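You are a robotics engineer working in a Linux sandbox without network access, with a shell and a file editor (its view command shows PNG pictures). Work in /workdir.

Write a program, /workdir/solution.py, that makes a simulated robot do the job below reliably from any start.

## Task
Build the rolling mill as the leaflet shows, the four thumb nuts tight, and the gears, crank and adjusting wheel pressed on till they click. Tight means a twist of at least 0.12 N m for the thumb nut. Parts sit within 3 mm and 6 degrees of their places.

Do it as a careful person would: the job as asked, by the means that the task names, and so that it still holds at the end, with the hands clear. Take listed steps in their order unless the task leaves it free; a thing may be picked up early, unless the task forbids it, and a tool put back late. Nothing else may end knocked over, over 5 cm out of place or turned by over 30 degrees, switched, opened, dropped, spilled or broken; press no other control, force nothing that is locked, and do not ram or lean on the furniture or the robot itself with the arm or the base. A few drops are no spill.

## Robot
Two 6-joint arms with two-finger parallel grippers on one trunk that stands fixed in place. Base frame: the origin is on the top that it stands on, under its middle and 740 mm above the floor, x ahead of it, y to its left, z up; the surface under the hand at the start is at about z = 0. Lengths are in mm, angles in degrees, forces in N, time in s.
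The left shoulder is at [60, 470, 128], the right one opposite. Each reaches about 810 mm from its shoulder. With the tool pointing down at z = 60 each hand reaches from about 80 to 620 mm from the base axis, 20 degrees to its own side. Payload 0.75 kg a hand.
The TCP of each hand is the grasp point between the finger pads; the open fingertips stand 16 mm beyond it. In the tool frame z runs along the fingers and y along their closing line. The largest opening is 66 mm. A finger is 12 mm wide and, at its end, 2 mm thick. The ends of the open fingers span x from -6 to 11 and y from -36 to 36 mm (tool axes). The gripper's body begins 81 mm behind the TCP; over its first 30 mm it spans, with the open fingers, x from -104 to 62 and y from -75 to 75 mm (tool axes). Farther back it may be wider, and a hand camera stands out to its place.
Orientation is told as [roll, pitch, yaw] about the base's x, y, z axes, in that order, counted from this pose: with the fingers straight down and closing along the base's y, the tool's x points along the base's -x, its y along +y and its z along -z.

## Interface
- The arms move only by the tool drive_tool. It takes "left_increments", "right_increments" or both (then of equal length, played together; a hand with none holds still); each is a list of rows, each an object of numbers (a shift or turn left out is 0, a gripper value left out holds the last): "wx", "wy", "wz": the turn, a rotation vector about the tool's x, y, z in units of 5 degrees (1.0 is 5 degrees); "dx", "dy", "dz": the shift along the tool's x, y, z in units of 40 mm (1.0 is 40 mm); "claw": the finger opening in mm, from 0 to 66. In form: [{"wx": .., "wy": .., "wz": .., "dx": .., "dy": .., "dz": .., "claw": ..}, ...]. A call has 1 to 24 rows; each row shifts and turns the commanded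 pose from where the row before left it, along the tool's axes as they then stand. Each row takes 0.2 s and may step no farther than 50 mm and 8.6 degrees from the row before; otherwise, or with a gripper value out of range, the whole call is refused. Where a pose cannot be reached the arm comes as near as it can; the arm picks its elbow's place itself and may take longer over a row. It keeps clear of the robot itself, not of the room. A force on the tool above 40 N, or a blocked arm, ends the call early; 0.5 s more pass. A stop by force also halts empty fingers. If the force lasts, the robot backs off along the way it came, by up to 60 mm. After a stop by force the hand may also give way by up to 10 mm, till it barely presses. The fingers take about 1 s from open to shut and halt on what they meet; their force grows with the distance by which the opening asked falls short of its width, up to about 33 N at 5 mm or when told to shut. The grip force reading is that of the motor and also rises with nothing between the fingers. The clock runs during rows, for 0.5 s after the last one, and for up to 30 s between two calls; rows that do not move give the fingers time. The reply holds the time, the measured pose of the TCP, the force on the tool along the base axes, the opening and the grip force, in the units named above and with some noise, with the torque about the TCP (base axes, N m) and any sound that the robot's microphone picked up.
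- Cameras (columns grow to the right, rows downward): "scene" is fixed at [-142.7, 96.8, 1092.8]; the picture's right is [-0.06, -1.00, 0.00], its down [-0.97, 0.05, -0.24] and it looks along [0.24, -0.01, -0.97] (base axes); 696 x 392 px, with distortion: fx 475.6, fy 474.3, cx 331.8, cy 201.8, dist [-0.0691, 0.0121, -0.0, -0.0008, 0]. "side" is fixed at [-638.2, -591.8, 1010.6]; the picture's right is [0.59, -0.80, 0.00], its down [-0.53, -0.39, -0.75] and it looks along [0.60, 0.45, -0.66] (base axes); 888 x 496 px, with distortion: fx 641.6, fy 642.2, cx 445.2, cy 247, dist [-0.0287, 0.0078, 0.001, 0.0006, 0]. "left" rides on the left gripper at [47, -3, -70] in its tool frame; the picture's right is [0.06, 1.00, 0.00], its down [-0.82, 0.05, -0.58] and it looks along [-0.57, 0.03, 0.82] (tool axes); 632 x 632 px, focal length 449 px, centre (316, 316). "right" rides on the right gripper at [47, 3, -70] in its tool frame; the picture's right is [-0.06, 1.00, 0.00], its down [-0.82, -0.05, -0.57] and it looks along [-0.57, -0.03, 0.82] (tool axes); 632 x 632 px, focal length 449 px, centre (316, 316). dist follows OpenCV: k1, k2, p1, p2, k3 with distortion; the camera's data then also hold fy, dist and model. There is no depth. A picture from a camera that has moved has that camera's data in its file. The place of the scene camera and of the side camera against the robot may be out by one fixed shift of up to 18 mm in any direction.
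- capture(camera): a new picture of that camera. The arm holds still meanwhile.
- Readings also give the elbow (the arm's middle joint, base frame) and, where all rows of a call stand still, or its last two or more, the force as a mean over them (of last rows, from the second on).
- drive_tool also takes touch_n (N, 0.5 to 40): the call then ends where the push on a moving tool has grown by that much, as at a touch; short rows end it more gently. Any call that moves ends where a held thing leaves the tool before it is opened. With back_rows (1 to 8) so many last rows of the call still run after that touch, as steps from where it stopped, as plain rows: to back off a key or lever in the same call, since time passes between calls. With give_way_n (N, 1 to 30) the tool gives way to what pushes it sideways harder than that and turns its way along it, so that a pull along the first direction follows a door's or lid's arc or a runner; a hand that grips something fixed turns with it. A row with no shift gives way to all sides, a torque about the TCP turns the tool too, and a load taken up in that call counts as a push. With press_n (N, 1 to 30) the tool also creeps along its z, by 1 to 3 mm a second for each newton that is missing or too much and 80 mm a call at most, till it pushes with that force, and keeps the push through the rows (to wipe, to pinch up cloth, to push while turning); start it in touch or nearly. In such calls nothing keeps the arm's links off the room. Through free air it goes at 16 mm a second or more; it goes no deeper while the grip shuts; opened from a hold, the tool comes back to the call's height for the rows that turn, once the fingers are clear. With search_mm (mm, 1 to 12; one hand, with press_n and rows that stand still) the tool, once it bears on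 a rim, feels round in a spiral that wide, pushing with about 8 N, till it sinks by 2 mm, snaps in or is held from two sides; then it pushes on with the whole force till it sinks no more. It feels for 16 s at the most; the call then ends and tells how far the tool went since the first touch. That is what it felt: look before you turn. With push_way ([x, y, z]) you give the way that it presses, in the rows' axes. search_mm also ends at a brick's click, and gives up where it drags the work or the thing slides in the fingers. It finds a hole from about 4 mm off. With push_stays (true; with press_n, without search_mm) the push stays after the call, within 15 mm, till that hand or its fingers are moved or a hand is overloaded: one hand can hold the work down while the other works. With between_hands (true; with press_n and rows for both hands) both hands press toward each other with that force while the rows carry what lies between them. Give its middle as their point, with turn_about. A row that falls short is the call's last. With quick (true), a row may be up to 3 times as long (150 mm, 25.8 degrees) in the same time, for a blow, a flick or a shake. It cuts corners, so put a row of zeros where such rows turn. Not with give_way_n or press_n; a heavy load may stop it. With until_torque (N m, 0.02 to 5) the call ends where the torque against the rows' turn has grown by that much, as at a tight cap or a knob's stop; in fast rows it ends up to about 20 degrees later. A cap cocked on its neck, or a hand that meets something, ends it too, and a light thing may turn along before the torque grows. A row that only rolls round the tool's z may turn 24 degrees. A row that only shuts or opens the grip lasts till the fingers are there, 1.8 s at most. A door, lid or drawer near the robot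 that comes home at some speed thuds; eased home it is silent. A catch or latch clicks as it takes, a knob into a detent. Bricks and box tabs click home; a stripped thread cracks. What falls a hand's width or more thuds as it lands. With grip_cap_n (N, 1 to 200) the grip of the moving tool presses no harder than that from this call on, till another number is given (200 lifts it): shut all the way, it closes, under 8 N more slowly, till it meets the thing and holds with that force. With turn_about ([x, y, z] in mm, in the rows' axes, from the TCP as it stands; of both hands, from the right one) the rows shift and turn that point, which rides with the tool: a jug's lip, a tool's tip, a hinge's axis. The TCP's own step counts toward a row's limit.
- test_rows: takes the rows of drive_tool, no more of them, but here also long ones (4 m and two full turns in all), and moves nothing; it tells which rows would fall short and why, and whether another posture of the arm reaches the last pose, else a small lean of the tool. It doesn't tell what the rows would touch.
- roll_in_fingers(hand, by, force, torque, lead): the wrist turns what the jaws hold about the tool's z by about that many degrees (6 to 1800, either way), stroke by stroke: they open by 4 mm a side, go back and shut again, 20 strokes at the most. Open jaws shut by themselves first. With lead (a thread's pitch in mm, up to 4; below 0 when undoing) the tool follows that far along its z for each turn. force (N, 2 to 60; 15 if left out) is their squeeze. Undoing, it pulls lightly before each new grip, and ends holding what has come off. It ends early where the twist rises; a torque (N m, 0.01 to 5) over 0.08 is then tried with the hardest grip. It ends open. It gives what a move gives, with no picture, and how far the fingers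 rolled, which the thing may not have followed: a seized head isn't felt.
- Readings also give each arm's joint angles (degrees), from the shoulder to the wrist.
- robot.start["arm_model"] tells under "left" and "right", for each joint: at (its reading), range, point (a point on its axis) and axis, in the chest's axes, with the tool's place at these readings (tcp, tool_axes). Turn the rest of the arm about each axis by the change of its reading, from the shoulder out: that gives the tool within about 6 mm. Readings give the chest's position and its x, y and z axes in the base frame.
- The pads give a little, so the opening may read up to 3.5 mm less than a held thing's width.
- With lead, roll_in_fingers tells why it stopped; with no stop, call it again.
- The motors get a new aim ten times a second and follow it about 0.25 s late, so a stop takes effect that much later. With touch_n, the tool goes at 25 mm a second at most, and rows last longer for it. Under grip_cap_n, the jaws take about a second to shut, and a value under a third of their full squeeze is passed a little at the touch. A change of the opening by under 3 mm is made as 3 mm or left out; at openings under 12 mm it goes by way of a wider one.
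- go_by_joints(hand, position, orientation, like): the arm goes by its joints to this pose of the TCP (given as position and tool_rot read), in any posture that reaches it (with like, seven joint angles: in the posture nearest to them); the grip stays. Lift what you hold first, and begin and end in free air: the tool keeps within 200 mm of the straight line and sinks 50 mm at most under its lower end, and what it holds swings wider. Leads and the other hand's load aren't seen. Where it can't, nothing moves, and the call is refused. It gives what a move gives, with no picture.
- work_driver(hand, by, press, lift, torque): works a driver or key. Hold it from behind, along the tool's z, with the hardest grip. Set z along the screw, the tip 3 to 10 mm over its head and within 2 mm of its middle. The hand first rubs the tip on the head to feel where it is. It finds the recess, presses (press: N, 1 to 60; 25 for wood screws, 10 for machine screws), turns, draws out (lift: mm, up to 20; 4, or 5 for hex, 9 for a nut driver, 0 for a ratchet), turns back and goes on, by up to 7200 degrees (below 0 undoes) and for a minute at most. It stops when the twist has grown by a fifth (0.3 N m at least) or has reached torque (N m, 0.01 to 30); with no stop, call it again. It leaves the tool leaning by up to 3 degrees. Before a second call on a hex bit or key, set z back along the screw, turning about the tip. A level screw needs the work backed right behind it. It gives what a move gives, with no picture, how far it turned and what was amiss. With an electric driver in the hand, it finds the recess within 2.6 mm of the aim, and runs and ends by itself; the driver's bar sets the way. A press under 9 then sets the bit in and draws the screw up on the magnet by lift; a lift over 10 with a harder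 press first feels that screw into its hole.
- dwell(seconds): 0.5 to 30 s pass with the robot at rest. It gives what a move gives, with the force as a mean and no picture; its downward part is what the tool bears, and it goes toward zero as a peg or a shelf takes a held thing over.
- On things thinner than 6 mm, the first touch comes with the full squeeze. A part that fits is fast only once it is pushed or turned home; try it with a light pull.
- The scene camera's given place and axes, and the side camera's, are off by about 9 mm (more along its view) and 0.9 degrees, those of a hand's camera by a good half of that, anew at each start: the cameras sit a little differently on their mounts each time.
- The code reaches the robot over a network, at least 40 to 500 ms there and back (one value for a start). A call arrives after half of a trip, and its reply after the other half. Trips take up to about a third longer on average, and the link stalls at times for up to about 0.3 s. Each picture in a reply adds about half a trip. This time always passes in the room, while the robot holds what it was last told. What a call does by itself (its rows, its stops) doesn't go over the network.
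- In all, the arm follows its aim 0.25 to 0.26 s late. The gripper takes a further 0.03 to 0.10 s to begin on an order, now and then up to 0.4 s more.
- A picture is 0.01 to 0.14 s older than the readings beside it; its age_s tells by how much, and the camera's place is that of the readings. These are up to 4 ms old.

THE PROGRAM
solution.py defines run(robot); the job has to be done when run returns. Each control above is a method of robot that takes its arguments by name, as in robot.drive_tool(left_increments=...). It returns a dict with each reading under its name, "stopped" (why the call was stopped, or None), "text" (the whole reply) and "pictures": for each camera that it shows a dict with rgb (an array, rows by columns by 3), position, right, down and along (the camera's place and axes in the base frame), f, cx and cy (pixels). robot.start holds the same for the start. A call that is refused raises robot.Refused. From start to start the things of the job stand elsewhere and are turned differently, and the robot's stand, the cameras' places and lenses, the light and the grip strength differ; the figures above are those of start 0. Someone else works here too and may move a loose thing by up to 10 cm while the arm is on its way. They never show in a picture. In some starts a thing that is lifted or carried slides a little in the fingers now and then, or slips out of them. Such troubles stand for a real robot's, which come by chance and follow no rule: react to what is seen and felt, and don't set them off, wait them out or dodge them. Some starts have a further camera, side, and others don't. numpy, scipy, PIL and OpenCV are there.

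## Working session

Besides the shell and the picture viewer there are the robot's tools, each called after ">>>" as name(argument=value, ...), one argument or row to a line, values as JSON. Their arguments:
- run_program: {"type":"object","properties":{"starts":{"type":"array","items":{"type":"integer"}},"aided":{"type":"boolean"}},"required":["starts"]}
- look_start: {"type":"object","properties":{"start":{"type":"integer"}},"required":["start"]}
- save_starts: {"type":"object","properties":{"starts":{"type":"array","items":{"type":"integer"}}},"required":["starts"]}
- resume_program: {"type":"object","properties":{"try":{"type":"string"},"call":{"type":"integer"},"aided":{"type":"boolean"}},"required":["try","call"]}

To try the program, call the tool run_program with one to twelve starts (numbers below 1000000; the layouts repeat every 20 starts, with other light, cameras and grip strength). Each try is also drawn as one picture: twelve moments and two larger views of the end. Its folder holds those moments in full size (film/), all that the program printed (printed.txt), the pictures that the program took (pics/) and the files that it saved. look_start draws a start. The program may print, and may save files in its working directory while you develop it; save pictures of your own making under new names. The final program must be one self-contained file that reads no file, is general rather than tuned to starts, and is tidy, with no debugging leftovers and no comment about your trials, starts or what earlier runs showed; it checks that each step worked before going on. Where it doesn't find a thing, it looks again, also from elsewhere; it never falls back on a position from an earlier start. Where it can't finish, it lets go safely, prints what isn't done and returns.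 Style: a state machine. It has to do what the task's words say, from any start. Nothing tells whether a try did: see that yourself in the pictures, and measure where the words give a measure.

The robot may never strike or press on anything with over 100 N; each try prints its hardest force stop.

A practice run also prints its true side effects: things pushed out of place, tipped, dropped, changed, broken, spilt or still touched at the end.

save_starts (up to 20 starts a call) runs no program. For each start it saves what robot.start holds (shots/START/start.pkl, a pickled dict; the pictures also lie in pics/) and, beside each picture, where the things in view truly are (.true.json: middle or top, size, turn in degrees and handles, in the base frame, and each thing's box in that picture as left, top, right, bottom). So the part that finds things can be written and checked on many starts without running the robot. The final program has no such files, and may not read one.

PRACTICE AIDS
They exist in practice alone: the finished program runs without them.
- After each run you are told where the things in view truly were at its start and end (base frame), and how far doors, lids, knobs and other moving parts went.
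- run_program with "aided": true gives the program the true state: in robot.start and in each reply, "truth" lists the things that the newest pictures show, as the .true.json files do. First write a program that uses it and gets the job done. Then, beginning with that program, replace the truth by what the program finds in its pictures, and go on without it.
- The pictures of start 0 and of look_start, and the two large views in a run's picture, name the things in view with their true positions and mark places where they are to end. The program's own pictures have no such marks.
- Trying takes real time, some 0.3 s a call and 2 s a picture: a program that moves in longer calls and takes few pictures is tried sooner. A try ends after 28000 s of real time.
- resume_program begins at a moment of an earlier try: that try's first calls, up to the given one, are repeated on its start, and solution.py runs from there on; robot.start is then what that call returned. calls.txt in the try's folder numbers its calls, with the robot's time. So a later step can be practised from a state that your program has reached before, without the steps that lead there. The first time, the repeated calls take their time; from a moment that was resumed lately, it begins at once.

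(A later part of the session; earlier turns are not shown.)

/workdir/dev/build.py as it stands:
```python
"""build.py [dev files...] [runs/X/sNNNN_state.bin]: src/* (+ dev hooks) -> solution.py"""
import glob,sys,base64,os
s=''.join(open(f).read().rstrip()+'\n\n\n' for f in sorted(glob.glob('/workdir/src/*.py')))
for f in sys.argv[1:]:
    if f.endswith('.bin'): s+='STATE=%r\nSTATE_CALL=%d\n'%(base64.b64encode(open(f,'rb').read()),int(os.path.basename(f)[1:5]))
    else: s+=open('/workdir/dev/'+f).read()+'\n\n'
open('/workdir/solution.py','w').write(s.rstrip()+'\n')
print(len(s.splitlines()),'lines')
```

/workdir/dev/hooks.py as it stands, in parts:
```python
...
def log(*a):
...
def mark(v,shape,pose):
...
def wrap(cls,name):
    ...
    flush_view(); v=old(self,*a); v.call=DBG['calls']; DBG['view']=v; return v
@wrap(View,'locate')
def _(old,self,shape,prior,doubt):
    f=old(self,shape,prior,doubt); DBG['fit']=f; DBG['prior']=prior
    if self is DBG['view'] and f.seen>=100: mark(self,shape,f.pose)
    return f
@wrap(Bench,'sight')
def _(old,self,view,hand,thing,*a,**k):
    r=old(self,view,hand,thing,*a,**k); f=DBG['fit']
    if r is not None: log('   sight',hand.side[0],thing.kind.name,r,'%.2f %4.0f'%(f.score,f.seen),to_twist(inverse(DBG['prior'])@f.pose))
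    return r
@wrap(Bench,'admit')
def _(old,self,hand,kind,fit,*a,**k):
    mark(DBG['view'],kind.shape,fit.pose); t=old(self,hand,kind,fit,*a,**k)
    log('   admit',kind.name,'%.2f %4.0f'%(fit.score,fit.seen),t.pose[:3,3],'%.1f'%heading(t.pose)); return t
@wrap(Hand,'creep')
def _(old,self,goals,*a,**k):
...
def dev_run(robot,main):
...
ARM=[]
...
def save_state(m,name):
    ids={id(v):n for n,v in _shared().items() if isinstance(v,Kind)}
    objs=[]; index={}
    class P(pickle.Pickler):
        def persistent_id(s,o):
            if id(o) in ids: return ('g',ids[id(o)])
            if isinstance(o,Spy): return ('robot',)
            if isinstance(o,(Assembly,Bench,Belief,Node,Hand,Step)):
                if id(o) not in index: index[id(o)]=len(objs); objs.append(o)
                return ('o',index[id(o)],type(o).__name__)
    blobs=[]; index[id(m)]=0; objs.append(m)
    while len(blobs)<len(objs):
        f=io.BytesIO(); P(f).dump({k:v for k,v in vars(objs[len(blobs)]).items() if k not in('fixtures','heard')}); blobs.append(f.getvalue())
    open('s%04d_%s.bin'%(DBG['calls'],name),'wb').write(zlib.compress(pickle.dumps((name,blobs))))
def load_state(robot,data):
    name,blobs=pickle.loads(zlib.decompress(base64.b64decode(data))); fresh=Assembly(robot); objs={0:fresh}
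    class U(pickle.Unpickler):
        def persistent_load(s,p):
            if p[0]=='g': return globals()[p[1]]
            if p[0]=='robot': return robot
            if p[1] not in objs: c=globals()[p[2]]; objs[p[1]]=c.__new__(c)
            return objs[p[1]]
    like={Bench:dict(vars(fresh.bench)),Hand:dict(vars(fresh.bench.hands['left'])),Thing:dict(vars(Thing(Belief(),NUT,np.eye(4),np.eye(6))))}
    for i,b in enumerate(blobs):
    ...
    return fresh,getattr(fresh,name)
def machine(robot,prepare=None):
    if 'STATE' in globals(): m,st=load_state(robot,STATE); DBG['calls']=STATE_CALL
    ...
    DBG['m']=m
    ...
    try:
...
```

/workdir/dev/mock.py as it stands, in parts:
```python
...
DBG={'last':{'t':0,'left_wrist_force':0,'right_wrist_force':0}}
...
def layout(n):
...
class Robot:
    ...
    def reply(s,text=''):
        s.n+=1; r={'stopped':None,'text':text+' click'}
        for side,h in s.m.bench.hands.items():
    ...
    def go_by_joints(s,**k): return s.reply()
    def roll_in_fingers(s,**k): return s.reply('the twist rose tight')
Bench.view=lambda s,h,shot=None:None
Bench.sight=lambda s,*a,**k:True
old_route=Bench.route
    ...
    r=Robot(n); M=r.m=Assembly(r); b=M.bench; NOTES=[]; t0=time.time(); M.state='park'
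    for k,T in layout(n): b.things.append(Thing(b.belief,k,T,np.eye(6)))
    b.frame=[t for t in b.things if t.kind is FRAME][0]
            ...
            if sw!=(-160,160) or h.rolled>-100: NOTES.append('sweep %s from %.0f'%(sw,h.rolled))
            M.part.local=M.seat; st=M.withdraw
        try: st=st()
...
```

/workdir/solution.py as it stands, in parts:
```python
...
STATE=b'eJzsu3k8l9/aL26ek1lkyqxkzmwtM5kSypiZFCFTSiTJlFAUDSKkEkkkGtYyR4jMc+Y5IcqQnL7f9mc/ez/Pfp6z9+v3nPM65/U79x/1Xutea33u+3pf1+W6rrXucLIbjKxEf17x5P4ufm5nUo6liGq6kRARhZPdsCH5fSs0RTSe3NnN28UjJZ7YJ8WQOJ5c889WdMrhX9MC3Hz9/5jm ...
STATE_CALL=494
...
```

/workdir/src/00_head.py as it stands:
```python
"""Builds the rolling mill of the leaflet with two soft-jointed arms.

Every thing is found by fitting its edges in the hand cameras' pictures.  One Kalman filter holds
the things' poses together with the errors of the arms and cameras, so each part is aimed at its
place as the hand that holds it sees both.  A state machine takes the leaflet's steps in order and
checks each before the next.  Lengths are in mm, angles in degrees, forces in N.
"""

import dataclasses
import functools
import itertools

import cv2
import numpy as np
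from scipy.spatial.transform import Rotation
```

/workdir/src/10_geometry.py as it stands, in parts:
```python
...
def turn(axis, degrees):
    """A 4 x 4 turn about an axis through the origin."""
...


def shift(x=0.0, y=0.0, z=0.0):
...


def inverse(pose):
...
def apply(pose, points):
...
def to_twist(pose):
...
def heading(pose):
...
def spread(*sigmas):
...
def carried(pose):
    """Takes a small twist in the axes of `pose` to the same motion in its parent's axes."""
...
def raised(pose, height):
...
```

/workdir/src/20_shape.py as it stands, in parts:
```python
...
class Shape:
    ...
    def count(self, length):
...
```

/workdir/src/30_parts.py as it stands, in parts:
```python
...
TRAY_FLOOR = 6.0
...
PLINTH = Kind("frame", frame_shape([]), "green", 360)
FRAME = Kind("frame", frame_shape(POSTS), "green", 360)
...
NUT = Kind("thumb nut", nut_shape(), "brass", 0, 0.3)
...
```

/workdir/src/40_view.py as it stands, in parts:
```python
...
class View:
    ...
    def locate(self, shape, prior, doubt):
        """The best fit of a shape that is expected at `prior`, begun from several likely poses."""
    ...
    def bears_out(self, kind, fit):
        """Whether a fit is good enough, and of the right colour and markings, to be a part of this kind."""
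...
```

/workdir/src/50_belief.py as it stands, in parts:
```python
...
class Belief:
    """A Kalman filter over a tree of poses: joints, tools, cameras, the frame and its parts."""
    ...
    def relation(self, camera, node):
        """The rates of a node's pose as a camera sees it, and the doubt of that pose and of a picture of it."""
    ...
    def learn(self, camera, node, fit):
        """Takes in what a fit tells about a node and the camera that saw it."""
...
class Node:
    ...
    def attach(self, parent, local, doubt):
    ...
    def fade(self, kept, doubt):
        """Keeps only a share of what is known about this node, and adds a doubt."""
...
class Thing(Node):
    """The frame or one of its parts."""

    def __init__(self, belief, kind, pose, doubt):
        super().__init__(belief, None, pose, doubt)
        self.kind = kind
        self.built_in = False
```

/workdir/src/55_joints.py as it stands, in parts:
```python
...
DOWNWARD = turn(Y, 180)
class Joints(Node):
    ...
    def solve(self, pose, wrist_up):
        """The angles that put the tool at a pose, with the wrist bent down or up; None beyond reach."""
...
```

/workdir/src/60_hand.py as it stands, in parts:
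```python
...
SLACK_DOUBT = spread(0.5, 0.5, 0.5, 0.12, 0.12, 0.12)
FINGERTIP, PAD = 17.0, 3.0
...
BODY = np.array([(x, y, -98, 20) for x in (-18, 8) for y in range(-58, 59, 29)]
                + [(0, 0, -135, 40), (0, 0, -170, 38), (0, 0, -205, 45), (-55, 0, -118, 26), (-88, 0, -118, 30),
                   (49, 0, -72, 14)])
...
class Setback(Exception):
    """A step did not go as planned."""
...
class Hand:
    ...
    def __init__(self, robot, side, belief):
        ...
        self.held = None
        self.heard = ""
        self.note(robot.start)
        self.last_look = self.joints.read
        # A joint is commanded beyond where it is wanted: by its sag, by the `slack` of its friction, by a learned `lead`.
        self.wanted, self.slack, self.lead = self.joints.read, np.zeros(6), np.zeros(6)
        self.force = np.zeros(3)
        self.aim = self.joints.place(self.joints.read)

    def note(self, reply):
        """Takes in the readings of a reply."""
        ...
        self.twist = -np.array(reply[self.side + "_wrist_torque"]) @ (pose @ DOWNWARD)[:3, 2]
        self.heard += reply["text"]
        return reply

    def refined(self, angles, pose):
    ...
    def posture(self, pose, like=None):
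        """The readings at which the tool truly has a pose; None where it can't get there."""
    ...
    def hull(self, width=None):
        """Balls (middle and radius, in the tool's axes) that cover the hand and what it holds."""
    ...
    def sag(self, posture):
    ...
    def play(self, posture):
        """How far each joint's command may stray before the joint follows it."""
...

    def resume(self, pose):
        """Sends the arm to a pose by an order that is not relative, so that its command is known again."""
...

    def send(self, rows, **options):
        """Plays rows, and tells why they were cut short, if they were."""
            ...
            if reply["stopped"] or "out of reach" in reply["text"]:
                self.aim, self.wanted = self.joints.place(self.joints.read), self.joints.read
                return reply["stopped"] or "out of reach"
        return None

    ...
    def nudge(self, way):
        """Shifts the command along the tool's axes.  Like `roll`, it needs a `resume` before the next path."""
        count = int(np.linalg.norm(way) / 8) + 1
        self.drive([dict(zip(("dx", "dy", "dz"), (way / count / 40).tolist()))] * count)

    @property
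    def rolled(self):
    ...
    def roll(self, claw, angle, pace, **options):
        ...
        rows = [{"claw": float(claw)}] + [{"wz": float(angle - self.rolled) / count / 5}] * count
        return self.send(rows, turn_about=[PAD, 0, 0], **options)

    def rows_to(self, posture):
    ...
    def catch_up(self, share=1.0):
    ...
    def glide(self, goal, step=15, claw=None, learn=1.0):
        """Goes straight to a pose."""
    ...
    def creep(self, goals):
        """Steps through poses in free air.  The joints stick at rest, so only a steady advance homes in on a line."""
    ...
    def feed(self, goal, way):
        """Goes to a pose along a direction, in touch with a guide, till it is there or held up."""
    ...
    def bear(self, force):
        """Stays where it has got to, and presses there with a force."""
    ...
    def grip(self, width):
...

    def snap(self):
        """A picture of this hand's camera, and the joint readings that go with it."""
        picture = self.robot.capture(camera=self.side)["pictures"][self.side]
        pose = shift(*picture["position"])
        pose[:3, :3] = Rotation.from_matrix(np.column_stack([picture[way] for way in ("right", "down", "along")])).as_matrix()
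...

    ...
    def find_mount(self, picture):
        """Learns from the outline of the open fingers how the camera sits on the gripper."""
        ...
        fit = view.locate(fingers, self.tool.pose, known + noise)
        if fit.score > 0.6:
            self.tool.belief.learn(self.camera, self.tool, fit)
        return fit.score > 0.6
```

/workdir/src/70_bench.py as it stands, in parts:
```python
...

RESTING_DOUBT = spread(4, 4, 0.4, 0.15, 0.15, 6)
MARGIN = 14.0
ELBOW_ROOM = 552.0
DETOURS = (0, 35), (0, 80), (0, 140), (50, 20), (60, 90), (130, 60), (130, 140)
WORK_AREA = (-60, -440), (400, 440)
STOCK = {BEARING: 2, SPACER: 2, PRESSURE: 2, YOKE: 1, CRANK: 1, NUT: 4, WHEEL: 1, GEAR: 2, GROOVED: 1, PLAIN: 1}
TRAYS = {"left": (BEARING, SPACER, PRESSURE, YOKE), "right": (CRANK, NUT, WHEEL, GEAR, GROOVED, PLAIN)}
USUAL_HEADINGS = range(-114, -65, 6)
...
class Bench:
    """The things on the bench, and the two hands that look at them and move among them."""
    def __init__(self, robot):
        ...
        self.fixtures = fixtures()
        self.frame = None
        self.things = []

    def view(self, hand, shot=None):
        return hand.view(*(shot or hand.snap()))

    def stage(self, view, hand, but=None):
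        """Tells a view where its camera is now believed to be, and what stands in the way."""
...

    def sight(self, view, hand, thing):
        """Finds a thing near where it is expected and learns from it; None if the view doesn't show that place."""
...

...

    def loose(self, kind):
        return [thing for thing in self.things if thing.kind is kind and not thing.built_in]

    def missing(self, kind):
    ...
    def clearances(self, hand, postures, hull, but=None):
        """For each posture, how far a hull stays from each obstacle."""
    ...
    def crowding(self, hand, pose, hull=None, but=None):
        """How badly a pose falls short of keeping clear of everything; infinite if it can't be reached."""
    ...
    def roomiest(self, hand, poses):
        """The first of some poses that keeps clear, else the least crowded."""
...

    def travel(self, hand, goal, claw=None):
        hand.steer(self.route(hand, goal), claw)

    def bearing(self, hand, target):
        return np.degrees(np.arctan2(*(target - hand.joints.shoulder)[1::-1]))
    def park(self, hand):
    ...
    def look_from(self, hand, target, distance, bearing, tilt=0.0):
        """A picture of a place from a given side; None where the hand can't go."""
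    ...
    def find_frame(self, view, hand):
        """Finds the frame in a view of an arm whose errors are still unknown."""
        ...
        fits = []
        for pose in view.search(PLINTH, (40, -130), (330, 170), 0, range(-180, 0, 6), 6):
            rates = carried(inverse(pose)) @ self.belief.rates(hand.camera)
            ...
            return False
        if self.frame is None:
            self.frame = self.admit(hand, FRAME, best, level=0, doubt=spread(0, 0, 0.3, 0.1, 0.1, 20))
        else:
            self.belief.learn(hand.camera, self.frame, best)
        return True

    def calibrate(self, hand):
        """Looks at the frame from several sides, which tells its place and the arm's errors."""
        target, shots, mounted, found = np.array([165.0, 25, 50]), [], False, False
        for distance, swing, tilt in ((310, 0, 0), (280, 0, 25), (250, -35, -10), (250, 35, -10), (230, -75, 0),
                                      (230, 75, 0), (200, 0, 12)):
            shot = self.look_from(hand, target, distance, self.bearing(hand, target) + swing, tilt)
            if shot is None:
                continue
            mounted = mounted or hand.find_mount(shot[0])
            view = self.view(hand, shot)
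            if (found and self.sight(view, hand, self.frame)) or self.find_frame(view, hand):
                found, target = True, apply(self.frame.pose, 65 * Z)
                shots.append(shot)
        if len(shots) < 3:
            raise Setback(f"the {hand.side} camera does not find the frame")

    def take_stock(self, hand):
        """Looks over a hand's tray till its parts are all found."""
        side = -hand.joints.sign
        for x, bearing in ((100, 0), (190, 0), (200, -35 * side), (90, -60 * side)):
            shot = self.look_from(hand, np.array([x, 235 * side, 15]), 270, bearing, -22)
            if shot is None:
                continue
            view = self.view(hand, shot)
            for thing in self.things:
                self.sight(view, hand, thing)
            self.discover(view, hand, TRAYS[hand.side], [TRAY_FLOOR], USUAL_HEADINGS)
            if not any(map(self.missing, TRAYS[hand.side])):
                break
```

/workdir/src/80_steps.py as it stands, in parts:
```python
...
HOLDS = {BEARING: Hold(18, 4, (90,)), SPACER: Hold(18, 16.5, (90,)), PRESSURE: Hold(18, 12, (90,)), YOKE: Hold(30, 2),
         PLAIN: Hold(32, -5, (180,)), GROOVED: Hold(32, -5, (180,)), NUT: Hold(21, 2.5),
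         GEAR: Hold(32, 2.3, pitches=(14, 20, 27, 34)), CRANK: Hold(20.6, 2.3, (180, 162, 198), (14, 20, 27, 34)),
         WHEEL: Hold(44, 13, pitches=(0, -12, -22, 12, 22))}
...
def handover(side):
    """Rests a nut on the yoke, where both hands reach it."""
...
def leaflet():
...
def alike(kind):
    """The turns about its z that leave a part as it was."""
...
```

View /tmp/a.png

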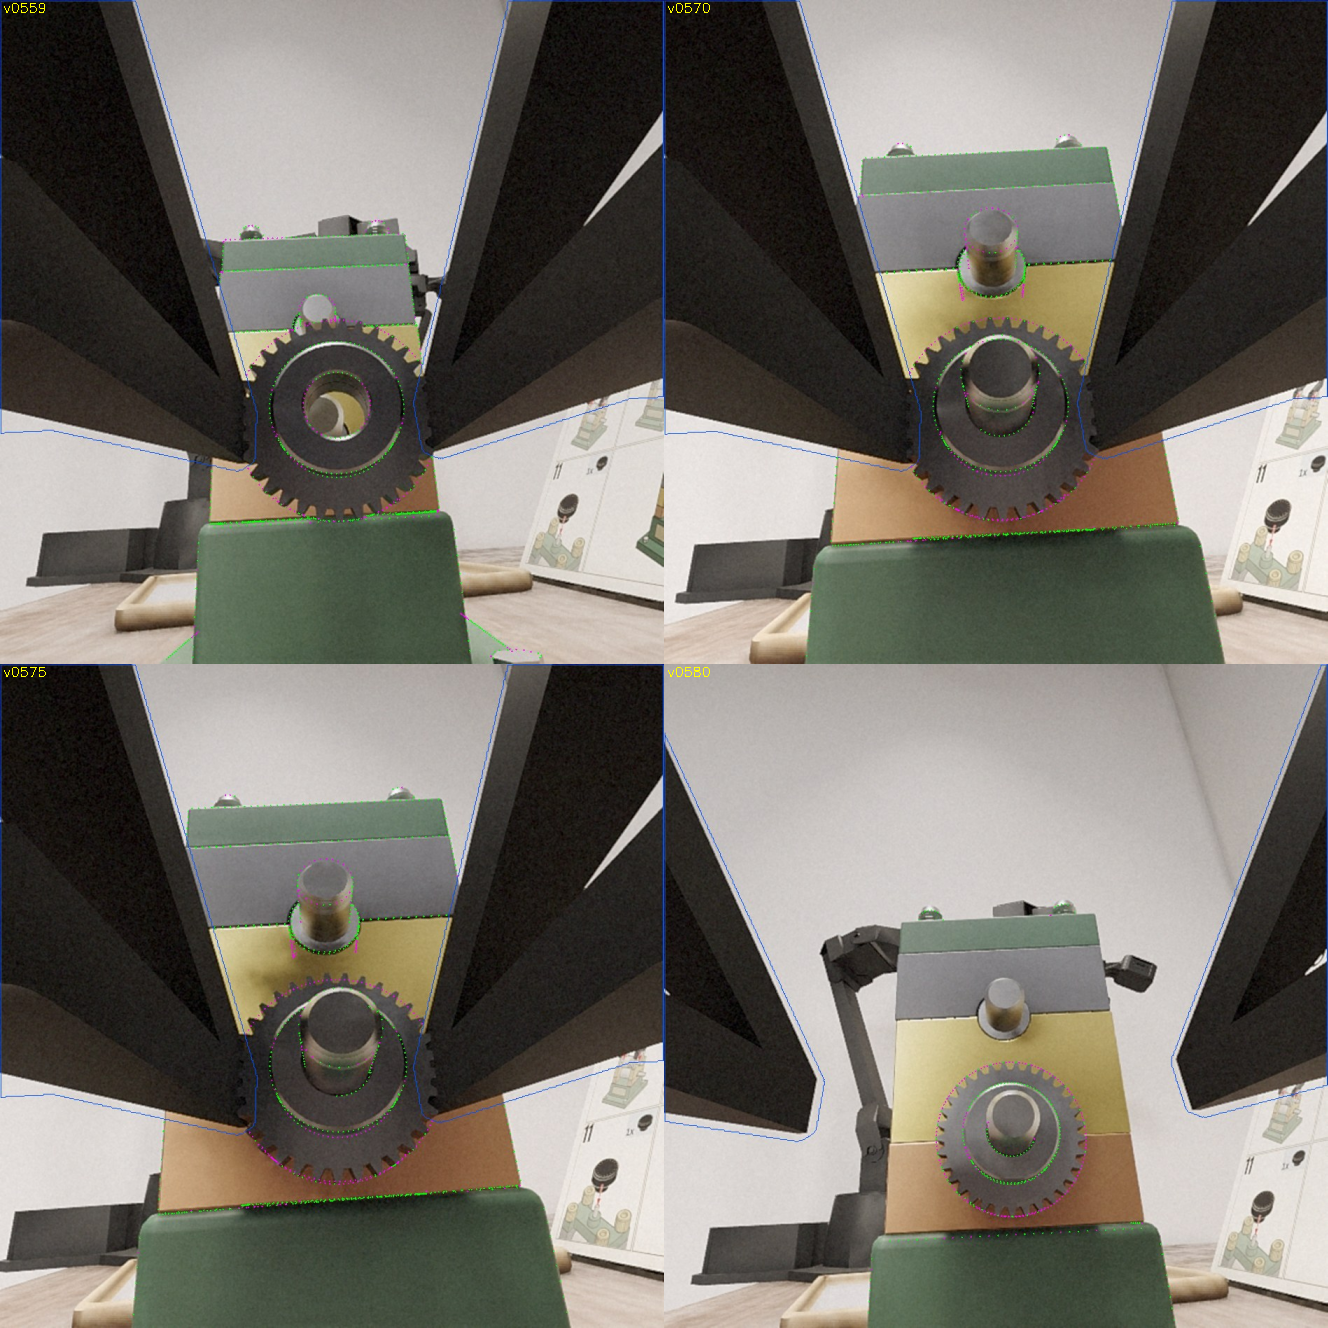

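```bash
cd /workdir; cp -r src /tmp/src_bak_023; cat > src/90_machine.py <<'E'
# ---------------------------------------------------------------- the state machine

HELD_DOUBT = spread(1.5, 1.0, 1.5, 1.5, 3.0, 1.5)
SEATED_DOUBT = spread(0.5, 0.5, 1.5, 0.7, 0.7, 0.7)
LEEWAY = {"lay": (2.5, 2.5), "screw": (2.5, 2.5), "press": (2.5, 6), "rest": (9, 3)}  # across and along the seat's axis
FULL_ROLL = 160
BINDING, TIGHT = 0.16, 0.19  # N m; a reading of the twist includes up to 0.07 of the wrist's friction
HARDEST_PUSH = 34.0
PATIENCE = 8


class Assembly:
    """Takes the leaflet's steps in order.  Each state is a method that returns the next one.

    survey > choose > reach > grasp > carry > align > insert > release > check > choose ... > finish
    A nut goes from insert by screw, stroke, regrip and tighten to release, a push fit by press.
    A setback in any state leads to recover, from there to carry, regrip, put_down, search or
    choose, and to give_up if a step has too many.
    """

    def __init__(self, robot):
        self.robot, self.bench, self.steps = robot, Bench(robot), leaflet()
        self.hand = self.bench.hands["left"]
        self.part = self.grip = self.seat = self.origin = None
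        self.setbacks = self.strokes = 0
        self.surveyed = self.bound = self.fast = False

    def run(self, state):
        while state is not None:
            try:
                state = state()
            except (Setback, self.robot.Refused) as setback:
                print(f"Setback in {state.__name__}: {setback}")
                self.setbacks += 1
                state = self.recover if self.setbacks <= PATIENCE else self.give_up

    # -------- planning

    @property
    def step(self):
        return self.steps[0]

    def use(self, hand):
        if hand is not self.hand:
            self.bench.park(self.hand)
        self.hand = hand

    def awkwardness(self, hand, poses, width, but=None, roll=0):
        """How crowded some poses of a hand are, and how far they twist its wrist from a roll."""
        cost = sum(self.bench.crowding(hand, pose, hand.hull(width), but) for pose in poses)
        if np.isinf(cost):
            return cost
        return cost + np.sum((hand.posture(poses[0])[[3, 5]] - [0, hand.joints.sign * roll]) ** 2) / 1600

    def sweep(self, hand):
        """The ends of the longest range over which a hand's wrist may roll at the step's seat."""
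        rolls = np.arange(-FULL_ROLL, FULL_ROLL + 1, 20)
        angles = hand.joints.solve(self.bench.frame.pose @ self.step.seat @ DOWNWARD @ shift(z=-FINGERTIP), False)
        if angles is None:
            raise Setback(f"a post is out of the {hand.side} arm's reach")
        postures = [np.r_[(angles - hand.joints.local)[:5], hand.joints.sign * roll] for roll in rolls]
        gaps = self.bench.clearances(hand, postures, BODY)[:, 1:].min(axis=1)
        clear = gaps >= min(6, np.median(gaps))
        runs = [rolls[list(run)] for free, run in itertools.groupby(range(len(rolls)), clear.__getitem__) if free]
        return max(runs, key=len)[[0, -1]]

    def best_seat(self, hand, grip):
        """Of the step's equal seats, the one that suits a grip best, and its awkwardness."""
        step, options = self.step, []
        roll = self.sweep(hand)[0] + 15 if step.manner == "screw" else 0
        for seat in (step.seat @ spin for spin in alike(step.kind)):
            poses = [self.bench.frame.pose @ seat @ shift(z=height) @ grip for height in (step.early, step.reach + 6)]
            options.append((self.awkwardness(hand, poses, HOLDS[step.kind].width + 8, self.part, roll), seat))
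        return min(options, key=lambda option: option[0])

    def best_pick(self, hand):
        """The loose part of the step's kind that suits a hand best, and the grip on it; None if it reaches none."""
        hold, loose, options = HOLDS[self.step.kind], self.bench.loose(self.step.kind), []
        for upright in hold.grips():
            grips, at_seat = [spin @ upright for spin in alike(self.step.kind)], self.best_seat(hand, upright)[0]
            for part in [part for part in loose if part.parent is self.bench.frame] or loose:
                costs = [self.awkwardness(hand, [part.pose @ grip], hold.width + 14, part) for grip in grips]
                options.append((min(costs) + at_seat, part, grips[np.argmin(costs)]))
        cost, *pick = min(options, key=lambda option: option[0], default=(np.inf,))
        return None if np.isinf(cost) else pick

    # -------- where the part is

    def before_grip(self, height):
        """The tool's pose so far short of its grip on the part."""
        return self.part.pose @ shift(z=height) @ self.grip

    def before_seat(self, height):
        """The tool's pose that holds the part so far short of its seat."""
        return self.bench.frame.pose @ self.seat @ shift(z=height) @ inverse(self.part.local)

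    def off_seat(self):
        """Where the part is, in its seat's axes."""
        return to_twist(inverse(self.bench.frame.pose @ self.seat) @ self.part.pose)

    def off_nut(self):
        """The way from the fingertips to where they take the nut on its thread, in the tool's axes."""
        spot = apply(self.bench.frame.pose @ self.seat, max(self.off_seat()[2] - 1.5, 2.5) * Z)
        return apply(inverse(self.hand.tool.pose), spot) - [PAD, 0, FINGERTIP]

    @property
    def way(self):
        return -(self.bench.frame.pose @ self.seat)[:3, 2]

    @property
    def guided(self):
        """Whether the part is on its posts or its shaft."""
        if self.seat is None or self.part not in self.bench.things:
            return False
        return np.hypot(*self.off_seat()[:2]) < 6 and self.off_seat()[2] < self.step.reach + 2

    @property
    def gripped(self):
        return -5 < self.hand.width - HOLDS[self.part.kind].width < 2.5

    @property
    def held_doubt(self):
        return carried(self.grip) @ HELD_DOUBT @ carried(self.grip).T

    def lost(self, why):
        self.bench.forget(self.part)
        return Setback(f"the {self.part.kind.name} {why}")

    def spot(self):
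        """A new look at the part where it lies."""
        if not self.bench.sight(self.bench.view(self.hand), self.hand, self.part, PUSHED_DOUBT):
            raise self.lost("is not where it was")

    def feel(self, view):
        """Sees how the part lies in the fingers, where it may have slid."""
        self.part.fade(1.0, 0.05 * self.held_doubt)
        if not (self.gripped and self.bench.sight(view, self.hand, self.part, 6 * self.held_doubt)):
            raise Setback(f"the {self.part.kind.name} is not seen in the fingers")

    def watch(self):
        """A new look at the held part and at the mill."""
        view = self.bench.view(self.hand)
        self.feel(view)
        self.bench.sight_mill(view, self.hand)

    # -------- states: fetching a part

    def survey(self):
        """Finds the frame and the parts, and learns each arm's errors."""
        for side in ("right", "left"):
            self.use(self.bench.hands[side])
            self.bench.calibrate(self.hand)
            self.bench.take_stock(self.hand)
        self.surveyed = True
        return self.search

    def search(self):
        """Looks for missing parts, from new sides after each setback."""
        bench = self.bench
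        for spot in bench.lookouts():
            if not any(map(bench.missing, STOCK)):
                break
            self.use(bench.hands["left" if spot[1] > 0 else "right"])
            bench.look_for_strays(self.hand, spot, self.setbacks)
        return self.choose

    def choose(self):
        """Picks the part for the next step and the way to grip it."""
        self.part = self.seat = None
        if not self.steps:
            return self.finish
        hand = self.bench.hands[self.step.side]
        pick = self.best_pick(hand)
        if pick is None and self.step.manner == "screw":
            self.steps.insert(0, handover("right" if hand.side == "left" else "left"))
            return self.choose
        if pick is None:
            raise Setback(f"there is no {self.step.kind.name} within reach")
        self.use(hand)
        self.part, self.grip = pick
        return self.reach

    def reach(self):
        """Brings the open fingers down round the part, looking again on the way."""
        bench, hand, part = self.bench, self.hand, self.part
        bench.travel(hand, bench.roomiest(hand, [self.before_grip(height) for height in (70, 55, 44, 36)]), claw=66)
        part.fade(1.0, spread(2, 2, 0, 0, 0, 3))
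        self.spot()
        hand.glide(self.before_grip(30), claw=min(HOLDS[part.kind].width + 14, 66))
        hand.creep([self.before_grip(23)])
        self.spot()
        hand.creep([self.before_grip(height) for height in (16, 9, 4, 0)])
        return self.grasp

    def grasp(self):
        """Shuts the fingers on the part, lifts it, and sees how it lies in them."""
        hand, part = self.hand, self.part
        hand.grip(0)
        if not self.gripped:
            raise self.lost("is not between the fingers")
        self.origin, hand.held = part.pose, part
        part.attach(hand.tool, inverse(self.grip), self.held_doubt)
        hand.glide(shift(*30 * self.origin[:3, 2]) @ hand.tool.pose)
        hand.tool.fade(0.7, 0.5 * SLACK_DOUBT)
        self.feel(self.bench.view(hand))
        return self.carry

    # -------- states: building it in

    def carry(self):
        """Takes the part to just before its place."""
        bench, hand = self.bench, self.hand
        self.seat, self.fast = self.best_seat(hand, inverse(self.part.local))[1], False
        bench.travel(hand, bench.roomiest(hand, [self.before_seat(self.step.reach + spare) for spare in (28, 22, 16, 11, 6)]))
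        return self.align

    def align(self):
        """Lines the part up as it advances to just before its guide."""
        hand, stroke = self.hand, self.step.stroke
        for tries_left in (3, 2, 1, 0):
            for gaps in ((78, 56, 36, 22, 16, 12), (9, 6, 3.5, 1.2)):
                self.watch()
                hand.creep([self.before_seat(stroke + gap) for gap in gaps if stroke + gap < self.off_seat()[2] - 1])
            if np.hypot(*self.off_seat()[:2]) < 1.1 or not tries_left:
                return self.insert
            hand.glide(self.before_seat(stroke + 20), step=8)

    def insert(self):
        """Slides the part along its guide to its seat."""
        hand, step = self.hand, self.step
        hand.heard = ""
        hand.feed(self.before_seat(step.stroke - 4 if step.manner == "screw" else step.early), self.way)
        self.watch()
        depth, state = {"screw": (step.stroke + 2, self.screw), "press": (step.stroke - 4, self.press)}.get(
            step.manner, (step.early + 4, self.release))
        if self.off_seat()[2] > depth:
            raise Setback(f"the {step.kind.name} is held up on its way in")
        return state

    def press(self):
        """Pushes harder and harder till the part clicks home."""
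        hand = self.hand
        for force in range(3, 60, 3):
            if hand.clicked or -hand.felt @ self.way > HARDEST_PUSH:
                break
            hand.bear(force * self.way)
        self.fast = hand.clicked
        if not self.fast:
            raise Setback(f"the {self.part.kind.name} does not click")
        return self.release

    def screw(self):
        """Leaves the nut to its thread."""
        self.hand.bear(1.5 * self.way)
        self.part.attach(self.bench.frame, self.seat @ shift(z=self.off_seat()[2]), SEATED_DOUBT)
        self.hand.held, self.strokes = None, 0
        return self.stroke

    def stroke(self):
        """Turns the nut till the wrist is at its end or the nut binds; slowly where it may."""
        hand = self.hand
        self.strokes += 1
        if self.strokes > 30:
            raise Setback("the thumb nut does not come tight")
        stop = hand.roll(0, self.sweep(hand)[1], 8 if self.off_seat()[2] < 2.4 else 24, until_torque=BINDING)
        self.bound = stop is not None and "torque" in stop
        return self.regrip

    def regrip(self):
        """Opens the fingers, rolls them back, sees how far the nut has got, and centres them on it."""
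        bench, hand = self.bench, self.hand
        if np.hypot(*self.off_nut()[:2]) > 6:
            hand.nudge(-18 * Z)
        hand.roll(HOLDS[NUT].width + 10, self.sweep(hand)[0], 24)
        view = bench.view(hand)
        self.part.fade(1.0, spread(0.1, 0.1, 1.5, 0.1, 0.1, 0))
        bench.sight(view, hand, bench.frame)
        if not bench.sight(view, hand, self.part, 9 * SEATED_DOUBT):
            return self.release
        for _ in range(8):
            way = self.off_nut()
            if np.all(np.abs(way) < [1.5, 2.5, 2.2]):
                break
            hand.nudge(0.7 * way * [1, 1, np.hypot(*way[:2]) < 4])
        return self.tighten if self.bound else self.stroke

    def tighten(self):
        """Twists a nut that has bound as hard as the pads can, and measures that twist."""
        hand, twists = self.hand, []
        for _ in range(3):
            hand.roll(0, hand.rolled + 4, 2)
            twists.append(hand.twist)
        self.bound, self.fast = False, np.median(twists) > TIGHT
        return self.release if self.fast else self.regrip

    def release(self):
        """Lets go of the part, and backs the fingers off along its guide."""
        hand, part, step = self.hand, self.part, self.step
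        height = self.off_seat()[2]
        if hand.held:
            hand.bear(np.zeros(3))
            stays = step.manner in ("screw", "press") and not self.fast
            part.attach(self.bench.frame, self.seat @ shift(z=height * stays), SEATED_DOUBT)
        hand.held = None
        hand.grip(HOLDS[part.kind].width + 10)
        hand.glide(shift(*-max(step.reach + 8 - height, 20) * self.way) @ hand.tool.pose)
        hand.tool.fade(0.7, 0.5 * SLACK_DOUBT)
        return self.check

    def check(self):
        """Sees that the part sits in its place."""
        part, manner = self.part, self.step.manner
        self.hand.grip(66)
        if not self.bench.inspect(self.hand, part, 9 * SEATED_DOUBT):
            raise self.lost("is not seen in its place")
        off, (across, along) = self.off_seat(), LEEWAY[manner]
        if np.hypot(*off[:2]) > across or abs(off[2]) > along or (manner in ("screw", "press") and not self.fast):
            raise Setback(f"the {part.kind.name} is not home")
        part.built_in, self.setbacks = manner != "rest", 0
        self.steps.pop(0)
        return self.choose

    def finish(self):
        self.bench.park(self.hand)
        print("The rolling mill is built.")

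    # -------- states: setbacks

    def recover(self):
        """Backs the hand off; then goes on with the part that it still holds, or sees where that has got to."""
        bench, hand, part = self.bench, self.hand, self.part
        hand.rest()
        if hand.held and not self.gripped:
            if self.guided:
                return self.release
            hand.held = None
            bench.forget(part)
        if hand.held is None and hand.width < 60:
            hand.grip(min(max(hand.width, 22) + 10, 66))
        if hand.held and self.guided:
            hand.glide(self.before_seat(self.step.reach + 12), step=6)
        elif hand.tool.pose[2, 3] < 220:
            hand.glide(shift(*25 * (-hand.tool.pose[:3, 2])) @ hand.tool.pose)
        if not self.surveyed:
            return self.survey
        if bench.frame_moved:
            bench.calibrate(hand)
        if hand.held:
            return self.carry if self.setbacks % 3 else self.put_down
        if self.guided and self.step.manner == "screw":
            bench.travel(hand, bench.frame.pose @ self.seat @ shift(z=26) @ inverse(self.seat) @ self.step.seat
                         @ turn(Z, heading(inverse(self.step.seat) @ self.seat)) @ self.grip)
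            return self.regrip
        return self.search

    def put_down(self):
        """Sets the held part back where it came from."""
        hand, part = self.hand, self.part
        place, way = self.origin @ inverse(part.local), -self.origin[:3, 2]
        self.bench.travel(hand, shift(*-36 * way) @ place)
        hand.creep([shift(*-height * way) @ place for height in (24, 14)])
        hand.feed(place, way)
        hand.bear(np.zeros(3))
        hand.grip(min(hand.width + 12, 66))
        hand.held = None
        part.attach(None, self.origin, RESTING_DOUBT)
        hand.glide(shift(*-36 * way) @ place)
        return self.choose

    def give_up(self):
        """Lets go safely, takes the hand clear, and tells what is left to do."""
        hand = self.hand
        hand.rest()
        with contextlib.suppress(Setback, self.robot.Refused):
            if hand.held and self.gripped:
                if self.guided:
                    hand.glide(self.before_seat(self.step.reach + 12), step=6)
                self.put_down()
        with contextlib.suppress(Setback, self.robot.Refused):
            hand.grip(min(hand.width + 12, 66))
            hand.glide(hand.tool.pose @ shift(z=-25))
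            self.bench.park(hand)
        left = [step.kind.name for step in self.steps if step.manner != "rest"]
        print("Not done: " + ", ".join(left) if left else "The rolling mill is built, but the arm is not parked.")


def run(robot):
    assembly = Assembly(robot)
    assembly.run(assembly.survey)
E
python3 - <<'E'
p='/workdir/src/90_machine.py'; s=open(p).read()
s=s.replace('''            bench.travel(hand, bench.frame.pose @ self.seat @ shift(z=26) @ inverse(self.seat) @ self.step.seat
                         @ turn(Z, heading(inverse(self.step.seat) @ self.seat)) @ self.grip)
''','''            bench.travel(hand, bench.frame.pose @ self.seat @ shift(z=26) @ self.grip)
''')
open(p,'w').write(s)

p='/workdir/src/00_head.py'; s=open(p).read()
s=s.replace("import dataclasses\n","import contextlib\nimport dataclasses\n")
open(p,'w').write(s)

p='/workdir/src/60_hand.py'; s=open(p).read()
s=s.replace('''        self.wanted, self.slack, self.lead = self.joints.read, np.zeros(6), np.zeros(6)
        self.force = np.zeros(3)
        self.aim = self.joints.place(self.joints.read)
''','''        self.slack, self.lead = np.zeros(6), np.zeros(6)
        self.rest()
''')
s=s.replace('''        self.heard += reply["text"]
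        return reply
''','''        self.listen(reply)
        return reply

    def listen(self, reply):
        self.heard += "".join(line for line in reply["text"].splitlines() if "heard" in line)

    @property
    def clicked(self):
        return "snap" in self.heard or "click" in self.heard
''')
old=s[s.index("    def resume(self, pose):"):s.index("    def send(self")]
new='''    def rest(self):
        """Where the command is no longer known, takes it to be the one that holds the arm as it stands."""
        self.wanted, self.force, self.adrift = self.joints.read, np.zeros(3), True
        self.aim = self.joints.place(self.wanted - self.sag(self.wanted) + self.slack + self.lead)

    def resume(self):
        """Lifts the arm a little by an order that is not relative, so that its command is known again."""
        angles = self.posture(raised(self.tool.pose, 8), self.joints.read)
        if angles is None:
            angles = self.joints.read
        slack = np.clip(angles - self.joints.read, -self.play(angles), self.play(angles))
        command = angles - self.sag(angles) + slack
        aim = self.joints.place(command)
        orientation = Rotation.from_matrix((aim @ DOWNWARD)[:3, :3]).as_euler("xyz", degrees=True)
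        with contextlib.suppress(self.robot.Refused):
            self.note(self.robot.go_by_joints(hand=self.side, position=aim[:3, 3].tolist(),
                                              orientation=orientation.tolist(), like=np.insert(command, 2, 0).tolist()))
            self.aim, self.wanted, self.slack, self.lead, self.adrift = aim, angles, slack, np.zeros(6), False
            self.catch_up()

'''
s=s.replace(old,new)
s=s.replace('''                self.aim, self.wanted = self.joints.place(self.joints.read), self.joints.read
''','''                self.rest()
''')
s=s.replace('''"""Shifts the command along the tool's axes.  Like `roll`, it needs a `resume` before the next path."""''','''"""Shifts the command along the tool's axes."""''')
s=s.replace('''(way / count / 40).tolist()))] * count)
''','''(way / count / 40).tolist()))] * count)
        self.rest()
''')
s=s.replace('''        return self.send(rows, turn_about=[PAD, 0, 0], **options)
''','''        stop = self.send(rows, turn_about=[PAD, 0, 0], **options)
        self.rest()
        return stop
''')
s=s.replace('''    def snap(self):
        """A picture of this hand's camera, and the joint readings that go with it."""
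        picture = self.robot.capture(camera=self.side)["pictures"][self.side]
''','''    def photo(self):
        """A picture of this hand's camera, and the joint readings that go with it."""
        reply = self.robot.capture(camera=self.side)
        self.listen(reply)
        picture = reply["pictures"][self.side]
''')
s=s.replace('''        self.heard = ""
''','''        self.heard = ""
        self.mounted = False
''')
s=s.replace('''        if fit.score > 0.6:
            self.tool.belief.learn(self.camera, self.tool, fit)
        return fit.score > 0.6
''','''        self.mounted = fit.score > 0.6
        if self.mounted:
            self.tool.belief.learn(self.camera, self.tool, fit)
''')
open(p,'w').write(s)

p='/workdir/src/70_bench.py'; s=open(p).read()
s=s.replace("hand.snap()","hand.photo()")
s=s.replace('''RESTING_DOUBT = spread(4, 4, 0.4, 0.15, 0.15, 6)
''','''RESTING_DOUBT = spread(4, 4, 0.4, 0.15, 0.15, 6)
STRAY_DOUBT = spread(4, 4, 3, 1.5, 1.5, 6)
PUSHED_DOUBT = spread(7, 7, 0, 0, 0, 7)
''')
s=s.replace('''WORK_AREA = (-60, -440), (400, 440)
''','''WORK_AREA = (-100, -440), (440, 440)
LOOKOUTS = [np.array([x, y, 10.0]) for x in (90, 260) for y in (-330, -150, 150, 330)]
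''')
s=s.replace('''        self.frame = None
        self.things = []
''','''        self.frame, self.frame_moved = None, False
        self.things, self.last_lost = [], None
''')
old=s[s.index("    def sight(self, view"):s.index("    def loose(self")]
new='''    def sight(self, view, hand, thing, stray=None):
        """Finds a thing near where it is expected and learns from it; None if the view doesn't show that place.

        With the doubt `stray`, it is also sought where it may have got to by a push or a slip.
        """
        self.stage(view, hand, thing)
        _, known, noise = self.belief.relation(hand.camera, thing)
        doubt = known + noise + spread(0.3, 0.3, 0.3, 0.1, 0.1, 0.1)
        fit = view.locate(thing.kind.shape, thing.pose, doubt)
        if fit.seen < 100:
            return None
        if stray is not None:
            other = view.locate(thing.kind.shape, thing.pose, doubt + stray)
            if other.score > max(fit.score + 0.08, thing.kind.least - 0.1) and other.seen > 100:
                thing.fade(1.0, stray)
                fit = other
        found = bool(fit.score > thing.kind.least - (0.25 if thing is hand.held else 0.12))
        if found:
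            self.belief.learn(hand.camera, thing, fit)
        return found

    def sight_mill(self, view, hand):
        """Learns from the frame and from what is built into it."""
        found = [self.sight(view, hand, self.frame, 0.3 * PUSHED_DOUBT)]
        found += [self.sight(view, hand, thing) for thing in self.things if thing.built_in]
        self.frame_moved = found.count(False) > found.count(True)
        if self.frame_moved:
            raise Setback("the mill is not where it was")

    def inspect(self, hand, thing, stray):
        """Whether a thing on the mill is found, from where the hand is or else from another side."""
        target = thing.pose[:3, 3]
        for swing in (None, 0, 50, -50):
            shot = hand.photo() if swing is None else self.look_from(hand, target, 210, self.bearing(hand, target) + swing, 10)
            if shot is not None:
                view = self.view(hand, shot)
                self.sight(view, hand, self.frame)
                if self.sight(view, hand, thing, stray):
                    return True
        return False

    def discover(self, view, hand, kinds, level, headings, doubt):
        """Admits the parts that a view shows and that are still missing, each as the kind that fits it best."""
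        self.stage(view, hand)
        found = []
        for kind in filter(self.missing, kinds):
            angles = [angle for angle in headings if angle < min(headings) + max(kind.period, 1)]
            for pose in view.search(kind, *WORK_AREA, level, angles, 3 + 2 * STOCK[kind]):
                rates = carried(inverse(pose)) @ self.belief.rates(hand.camera)
                fit = view.locate(kind.shape, pose, doubt + rates @ self.belief.doubt @ rates.T)
                if fit.seen > 120 and view.bears_out(kind, fit):
                    found.append((kind, fit))
        taken = [(thing.kind.shape, thing.pose) for thing in self.things]
        for kind, fit in sorted(found, key=lambda entry: -entry[1].score * entry[1].seen ** 0.1):
            core = apply(fit.pose, kind.shape.core)
            if all(shape.distance(apply(inverse(pose), core)).min() > 0 for shape, pose in taken):
                taken.append((kind.shape, fit.pose))
                if self.missing(kind):
                    self.things.append(Thing(self.belief, kind))
                    self.place(hand, self.things[-1], fit, level, doubt)

    def place(self, hand, thing, fit, level, doubt):
        """Takes a thing to rest on a level, where a fit has it."""
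        pose = shift(*fit.pose[:2, 3], level + thing.kind.rest) @ turn(Z, heading(fit.pose))
        thing.attach(None, pose, doubt + spread(30, 30, 0, 0, 0, 0))
        self.belief.learn(hand.camera, thing, fit)

    def forget(self, thing):
        if thing in self.things:
            self.things.remove(thing)
            self.last_lost = np.r_[thing.pose[:2, 3], 10]

'''
s=s.replace(old,new)
s=s.replace('''    def travel(self, hand, goal, claw=None):
''','''    def travel(self, hand, goal, claw=None):
        if hand.adrift:
            hand.resume()
''')
old=s[s.index("        if self.frame is None:\n"):]
new='''        if self.frame is None:
            self.frame, self.frame_moved = Thing(self.belief, FRAME), True
            self.things.append(self.frame)
        if self.frame_moved:
            self.place(hand, self.frame, best, 0, spread(0, 0, 0.3, 0.1, 0.1, 20))
        else:
            self.belief.learn(hand.camera, self.frame, best)
        self.frame_moved = False
        return True

    def calibrate(self, hand):
        """Looks at the frame from several sides, which tells its place and the arm's errors."""
        target, sightings = np.array([165.0, 25, 50]), 0
        for distance, swing, tilt in ((310, 0, 0), (280, 0, 25), (250, -35, -10), (250, 35, -10), (230, -75, 0),
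                                      (230, 75, 0), (200, 0, 12)):
            shot = self.look_from(hand, target, distance, self.bearing(hand, target) + swing, tilt)
            if shot is None:
                continue
            if not hand.mounted and hand.held is None:
                hand.find_mount(shot[0])
            view = self.view(hand, shot)
            if (sightings and self.sight(view, hand, self.frame)) or self.find_frame(view, hand):
                target, sightings = apply(self.frame.pose, 65 * Z), sightings + 1
        if sightings < 3:
            raise Setback(f"the {hand.side} camera does not find the frame")

    def take_stock(self, hand):
        """Looks over a hand's tray till its parts are all found."""
        side = -hand.joints.sign
        for x, bearing in ((100, 0), (190, 0), (200, -35 * side), (90, -60 * side)):
            shot = self.look_from(hand, np.array([x, 235 * side, 15]), 270, bearing, -22)
            if shot is None:
                continue
            view = self.view(hand, shot)
            for thing in self.things:
                self.sight(view, hand, thing)
            self.discover(view, hand, TRAYS[hand.side], TRAY_FLOOR, USUAL_HEADINGS, RESTING_DOUBT)
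            if not any(map(self.missing, TRAYS[hand.side])):
                break

    def lookouts(self):
        """Places to look for missing parts, beginning where the last one went missing."""
        if self.last_lost is None:
            return LOOKOUTS
        return sorted(LOOKOUTS + [self.last_lost], key=lambda spot: np.linalg.norm(spot - self.last_lost))

    def look_for_strays(self, hand, spot, attempt):
        """Looks for missing parts round a spot, however they are turned, from a side that changes with each attempt."""
        swings = np.roll([0, 40, -40, 80, -80], 1 - max(attempt, 1))
        for swing, distance in itertools.product(swings, (270, 330)):
            shot = self.look_from(hand, spot, distance, self.bearing(hand, spot) + swing, -22)
            if shot is not None:
                view = self.view(hand, shot)
                for thing in self.things:
                    self.sight(view, hand, thing)
                self.discover(view, hand, STOCK, TRAY_FLOOR / 2, range(-180, 180, 6), STRAY_DOUBT)
                return
'''
s=s.replace(old,new)
s=s.replace("view.search(PLINTH, (40, -130), (330, 170)","view.search(PLINTH, (30, -140), (330, 170)")
open(p,'w').write(s)

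p='/workdir/src/50_belief.py'; s=open(p).read()
s=s.replace('''    def __init__(self, belief, kind, pose, doubt):
        super().__init__(belief, None, pose, doubt)
''','''    def __init__(self, belief, kind):
        super().__init__(belief, None, np.eye(4), np.zeros((6, 6)))
''')
open(p,'w').write(s)

p='/workdir/dev/hooks.py'; s=open(p).read()
old=s[s.index("@wrap(Bench,'admit')"):s.index("@wrap(Hand,'creep')")]
s=s.replace(old,'''@wrap(Bench,'place')
def _(old,self,hand,t,fit,*a,**k):
    mark(DBG['view'],t.kind.shape,fit.pose); old(self,hand,t,fit,*a,**k)
    log('   admit',t.kind.name,'%.2f %4.0f'%(fit.score,fit.seen),t.pose[:3,3],'%.1f'%heading(t.pose))
@wrap(Hand,'roll')
def _(old,self,claw,*a,**k):
    r=old(self,claw,*a,**k); m=DBG['m']
    log('   roll claw',claw,'-> %.0f'%self.rolled,'T %.2f'%self.twist,'w',self.width,'F',self.felt,'off',m.off_nut(),'nut %.1f'%m.off_seat()[2],'t',DBG['last']['t']); return r
@wrap(Hand,'nudge')
def _(old,self,*a,**k):
    old(self,*a,**k); log('   nudge',DBG['m'].off_nut())
@wrap(Hand,'bear')
def _(old,self,f):
    old(self,f); m=DBG['m']; log('   bear %.0f'%np.linalg.norm(f),'F',self.felt,m.off_seat() if m.seat is not None else '')
''')
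old=s[s.index("@wrap(View,'locate')"):s.index("@wrap(Bench,'place')")]
s=s.replace(old,'''@wrap(View,'locate')
def _(old,self,shape,prior,doubt):
    f=old(self,shape,prior,doubt); DBG.setdefault('fits',[]).append((f,prior)); return f
@wrap(Bench,'sight')
def _(old,self,view,hand,thing,*a,**k):
    DBG['fits']=[]; r=old(self,view,hand,thing,*a,**k); fs=DBG['fits']; (f,prior),more=fs[0],''
    if len(fs)>1:
        more='alt %.2f'%fs[1][0].score
        if fs[1][0].score>max(f.score+.08,thing.kind.least-.1): more='STRAYED (narrow %.2f)'%f.score; f=fs[1][0]
    if r is not None: mark(view,thing.kind.shape,f.pose); log('   sight',hand.side[0],thing.kind.name,r,'%.2f %4.0f'%(f.score,f.seen),to_twist(inverse(prior)@f.pose),more)
    return r
''')
s=s.replace("Thing(Belief(),NUT,np.eye(4),np.eye(6))","Thing(Belief(),NUT)")
s=s.replace("like={Bench:dict(vars(fresh.bench)),Hand:dict(vars(fresh.bench.hands['left'])),","like={Assembly:dict(vars(fresh),surveyed=True),Bench:dict(vars(fresh.bench)),Hand:dict(vars(fresh.bench.hands['left']),adrift=False,mounted=True),")
s=s.replace("if k not in('fixtures','heard')","if k not in('fixtures',)")
old=s[s.index("def machine("):]
s=s.replace(old,'''STATES='survey search choose reach grasp carry align insert press screw stroke regrip tighten release check finish recover put_down give_up'.split()
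def _state(name):
    old=getattr(Assembly,name)
    def f(m):
        DBG['state']=name; extra=''
        if name in('choose','carry','align','insert','screw','press','recover','search'): save_state(m,name)
        if m.part is not None and m.part.parent is m.hand.tool: extra='inhand %s'%to_twist(m.part.local@m.grip)
        if m.part is not None and m.seat is not None and name in('insert','screw','press','release','choose'): extra+=' off seat %s'%m.off_seat()
        if name not in('stroke','regrip'): log('==',name,m.step.kind.name if m.steps else '',extra)
        try: return old(m)
        except Exception as e:
            log('SETBACK',name,m.step.kind.name if m.steps else '',repr(e))
            if DBG.get('halt') and DBG['halt'](m): print('halted',name,e); return None
            raise
    f.__name__=name; setattr(Assembly,name,f)
for _n in STATES: _state(_n)
def machine(robot,prepare=None):
    if 'STATE' in globals(): m,st=load_state(robot,STATE); DBG['calls']=STATE_CALL
    else: m=Assembly(robot); st=m.survey
    DBG['m']=m
    if prepare: st=prepare(m) or st
    try: m.run(st)
    finally: pickle.dump(ARM,open('arm.pkl','wb'))
''')
open(p,'w').write(s)

p='/workdir/dev/mock.py'; s=open(p).read()
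s=s.replace("for k,T in layout(n): b.things.append(Thing(b.belief,k,T,np.eye(6)))","for k,T in layout(n): b.things.append(Thing(b.belief,k)); b.things[-1].local=T")
s=s.replace("text+' click'","text+'heard: click'")
s=s.replace("M.part.local=M.seat; st=M.withdraw","M.part.local=M.seat; M.fast=True; st=M.release")
s=s.replace("Bench.view=lambda s,h,shot=None:None","Bench.view=lambda s,h,shot=None:None\nHand.photo=lambda s:(None,None)")
s=s.replace("Bench.sight=lambda s,*a,**k:True","Bench.sight=lambda s,*a,**k:True")
open(p,'w').write(s)
E
(python3 dev/mock.py 0 13 > /tmp/m1.txt 2>&1 & python3 dev/mock.py 8 > /tmp/m2.txt 2>&1; wait); cat /tmp/m1.txt /tmp/m2.txt | cut -c1-420
```

```text
The rolling mill is built.
0 [129.  60.] -80 calls 520 q3 22 21s ['route reach bottom col0 gap 2 (ends 2)', 'sweep (-160, 40) from -139', 'sweep (-60, 160) from -46', 'g14', 'g14', 'c14', 'a0']
The rolling mill is built.
13 [202.  14.] -62 calls 518 q3 39 29s ['g14', 'g20', 'grasp crank gap -0.4 col2', 'c27', 'route carry crank col4 gap 3 (ends 3)', 'route reach adjust col4 gap 6 (ends 4)', 'a0']
The rolling mill is built.
8 [173.   8.] -94 calls 527 q3 41 25s ['g14', 'g14', 'c14', 'a0']
```

```bash
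cd /workdir; cat > dev/x_skip.py <<'E'
def run(robot):
    def prep(m):
        m.steps=m.steps[:1]+[s for s in m.steps[1:] if s.kind is not NUT]
        m.seat=m.step.seat@turn(Z,heading(m.seat))
        DBG['halt']=lambda m: m.setbacks>=2
    dev_run(robot,lambda r: machine(r,prep))
E
python3 dev/build.py runs/018_start28/s0494_screw.bin hooks.py x_skip.py
```

```text
1894 lines
```

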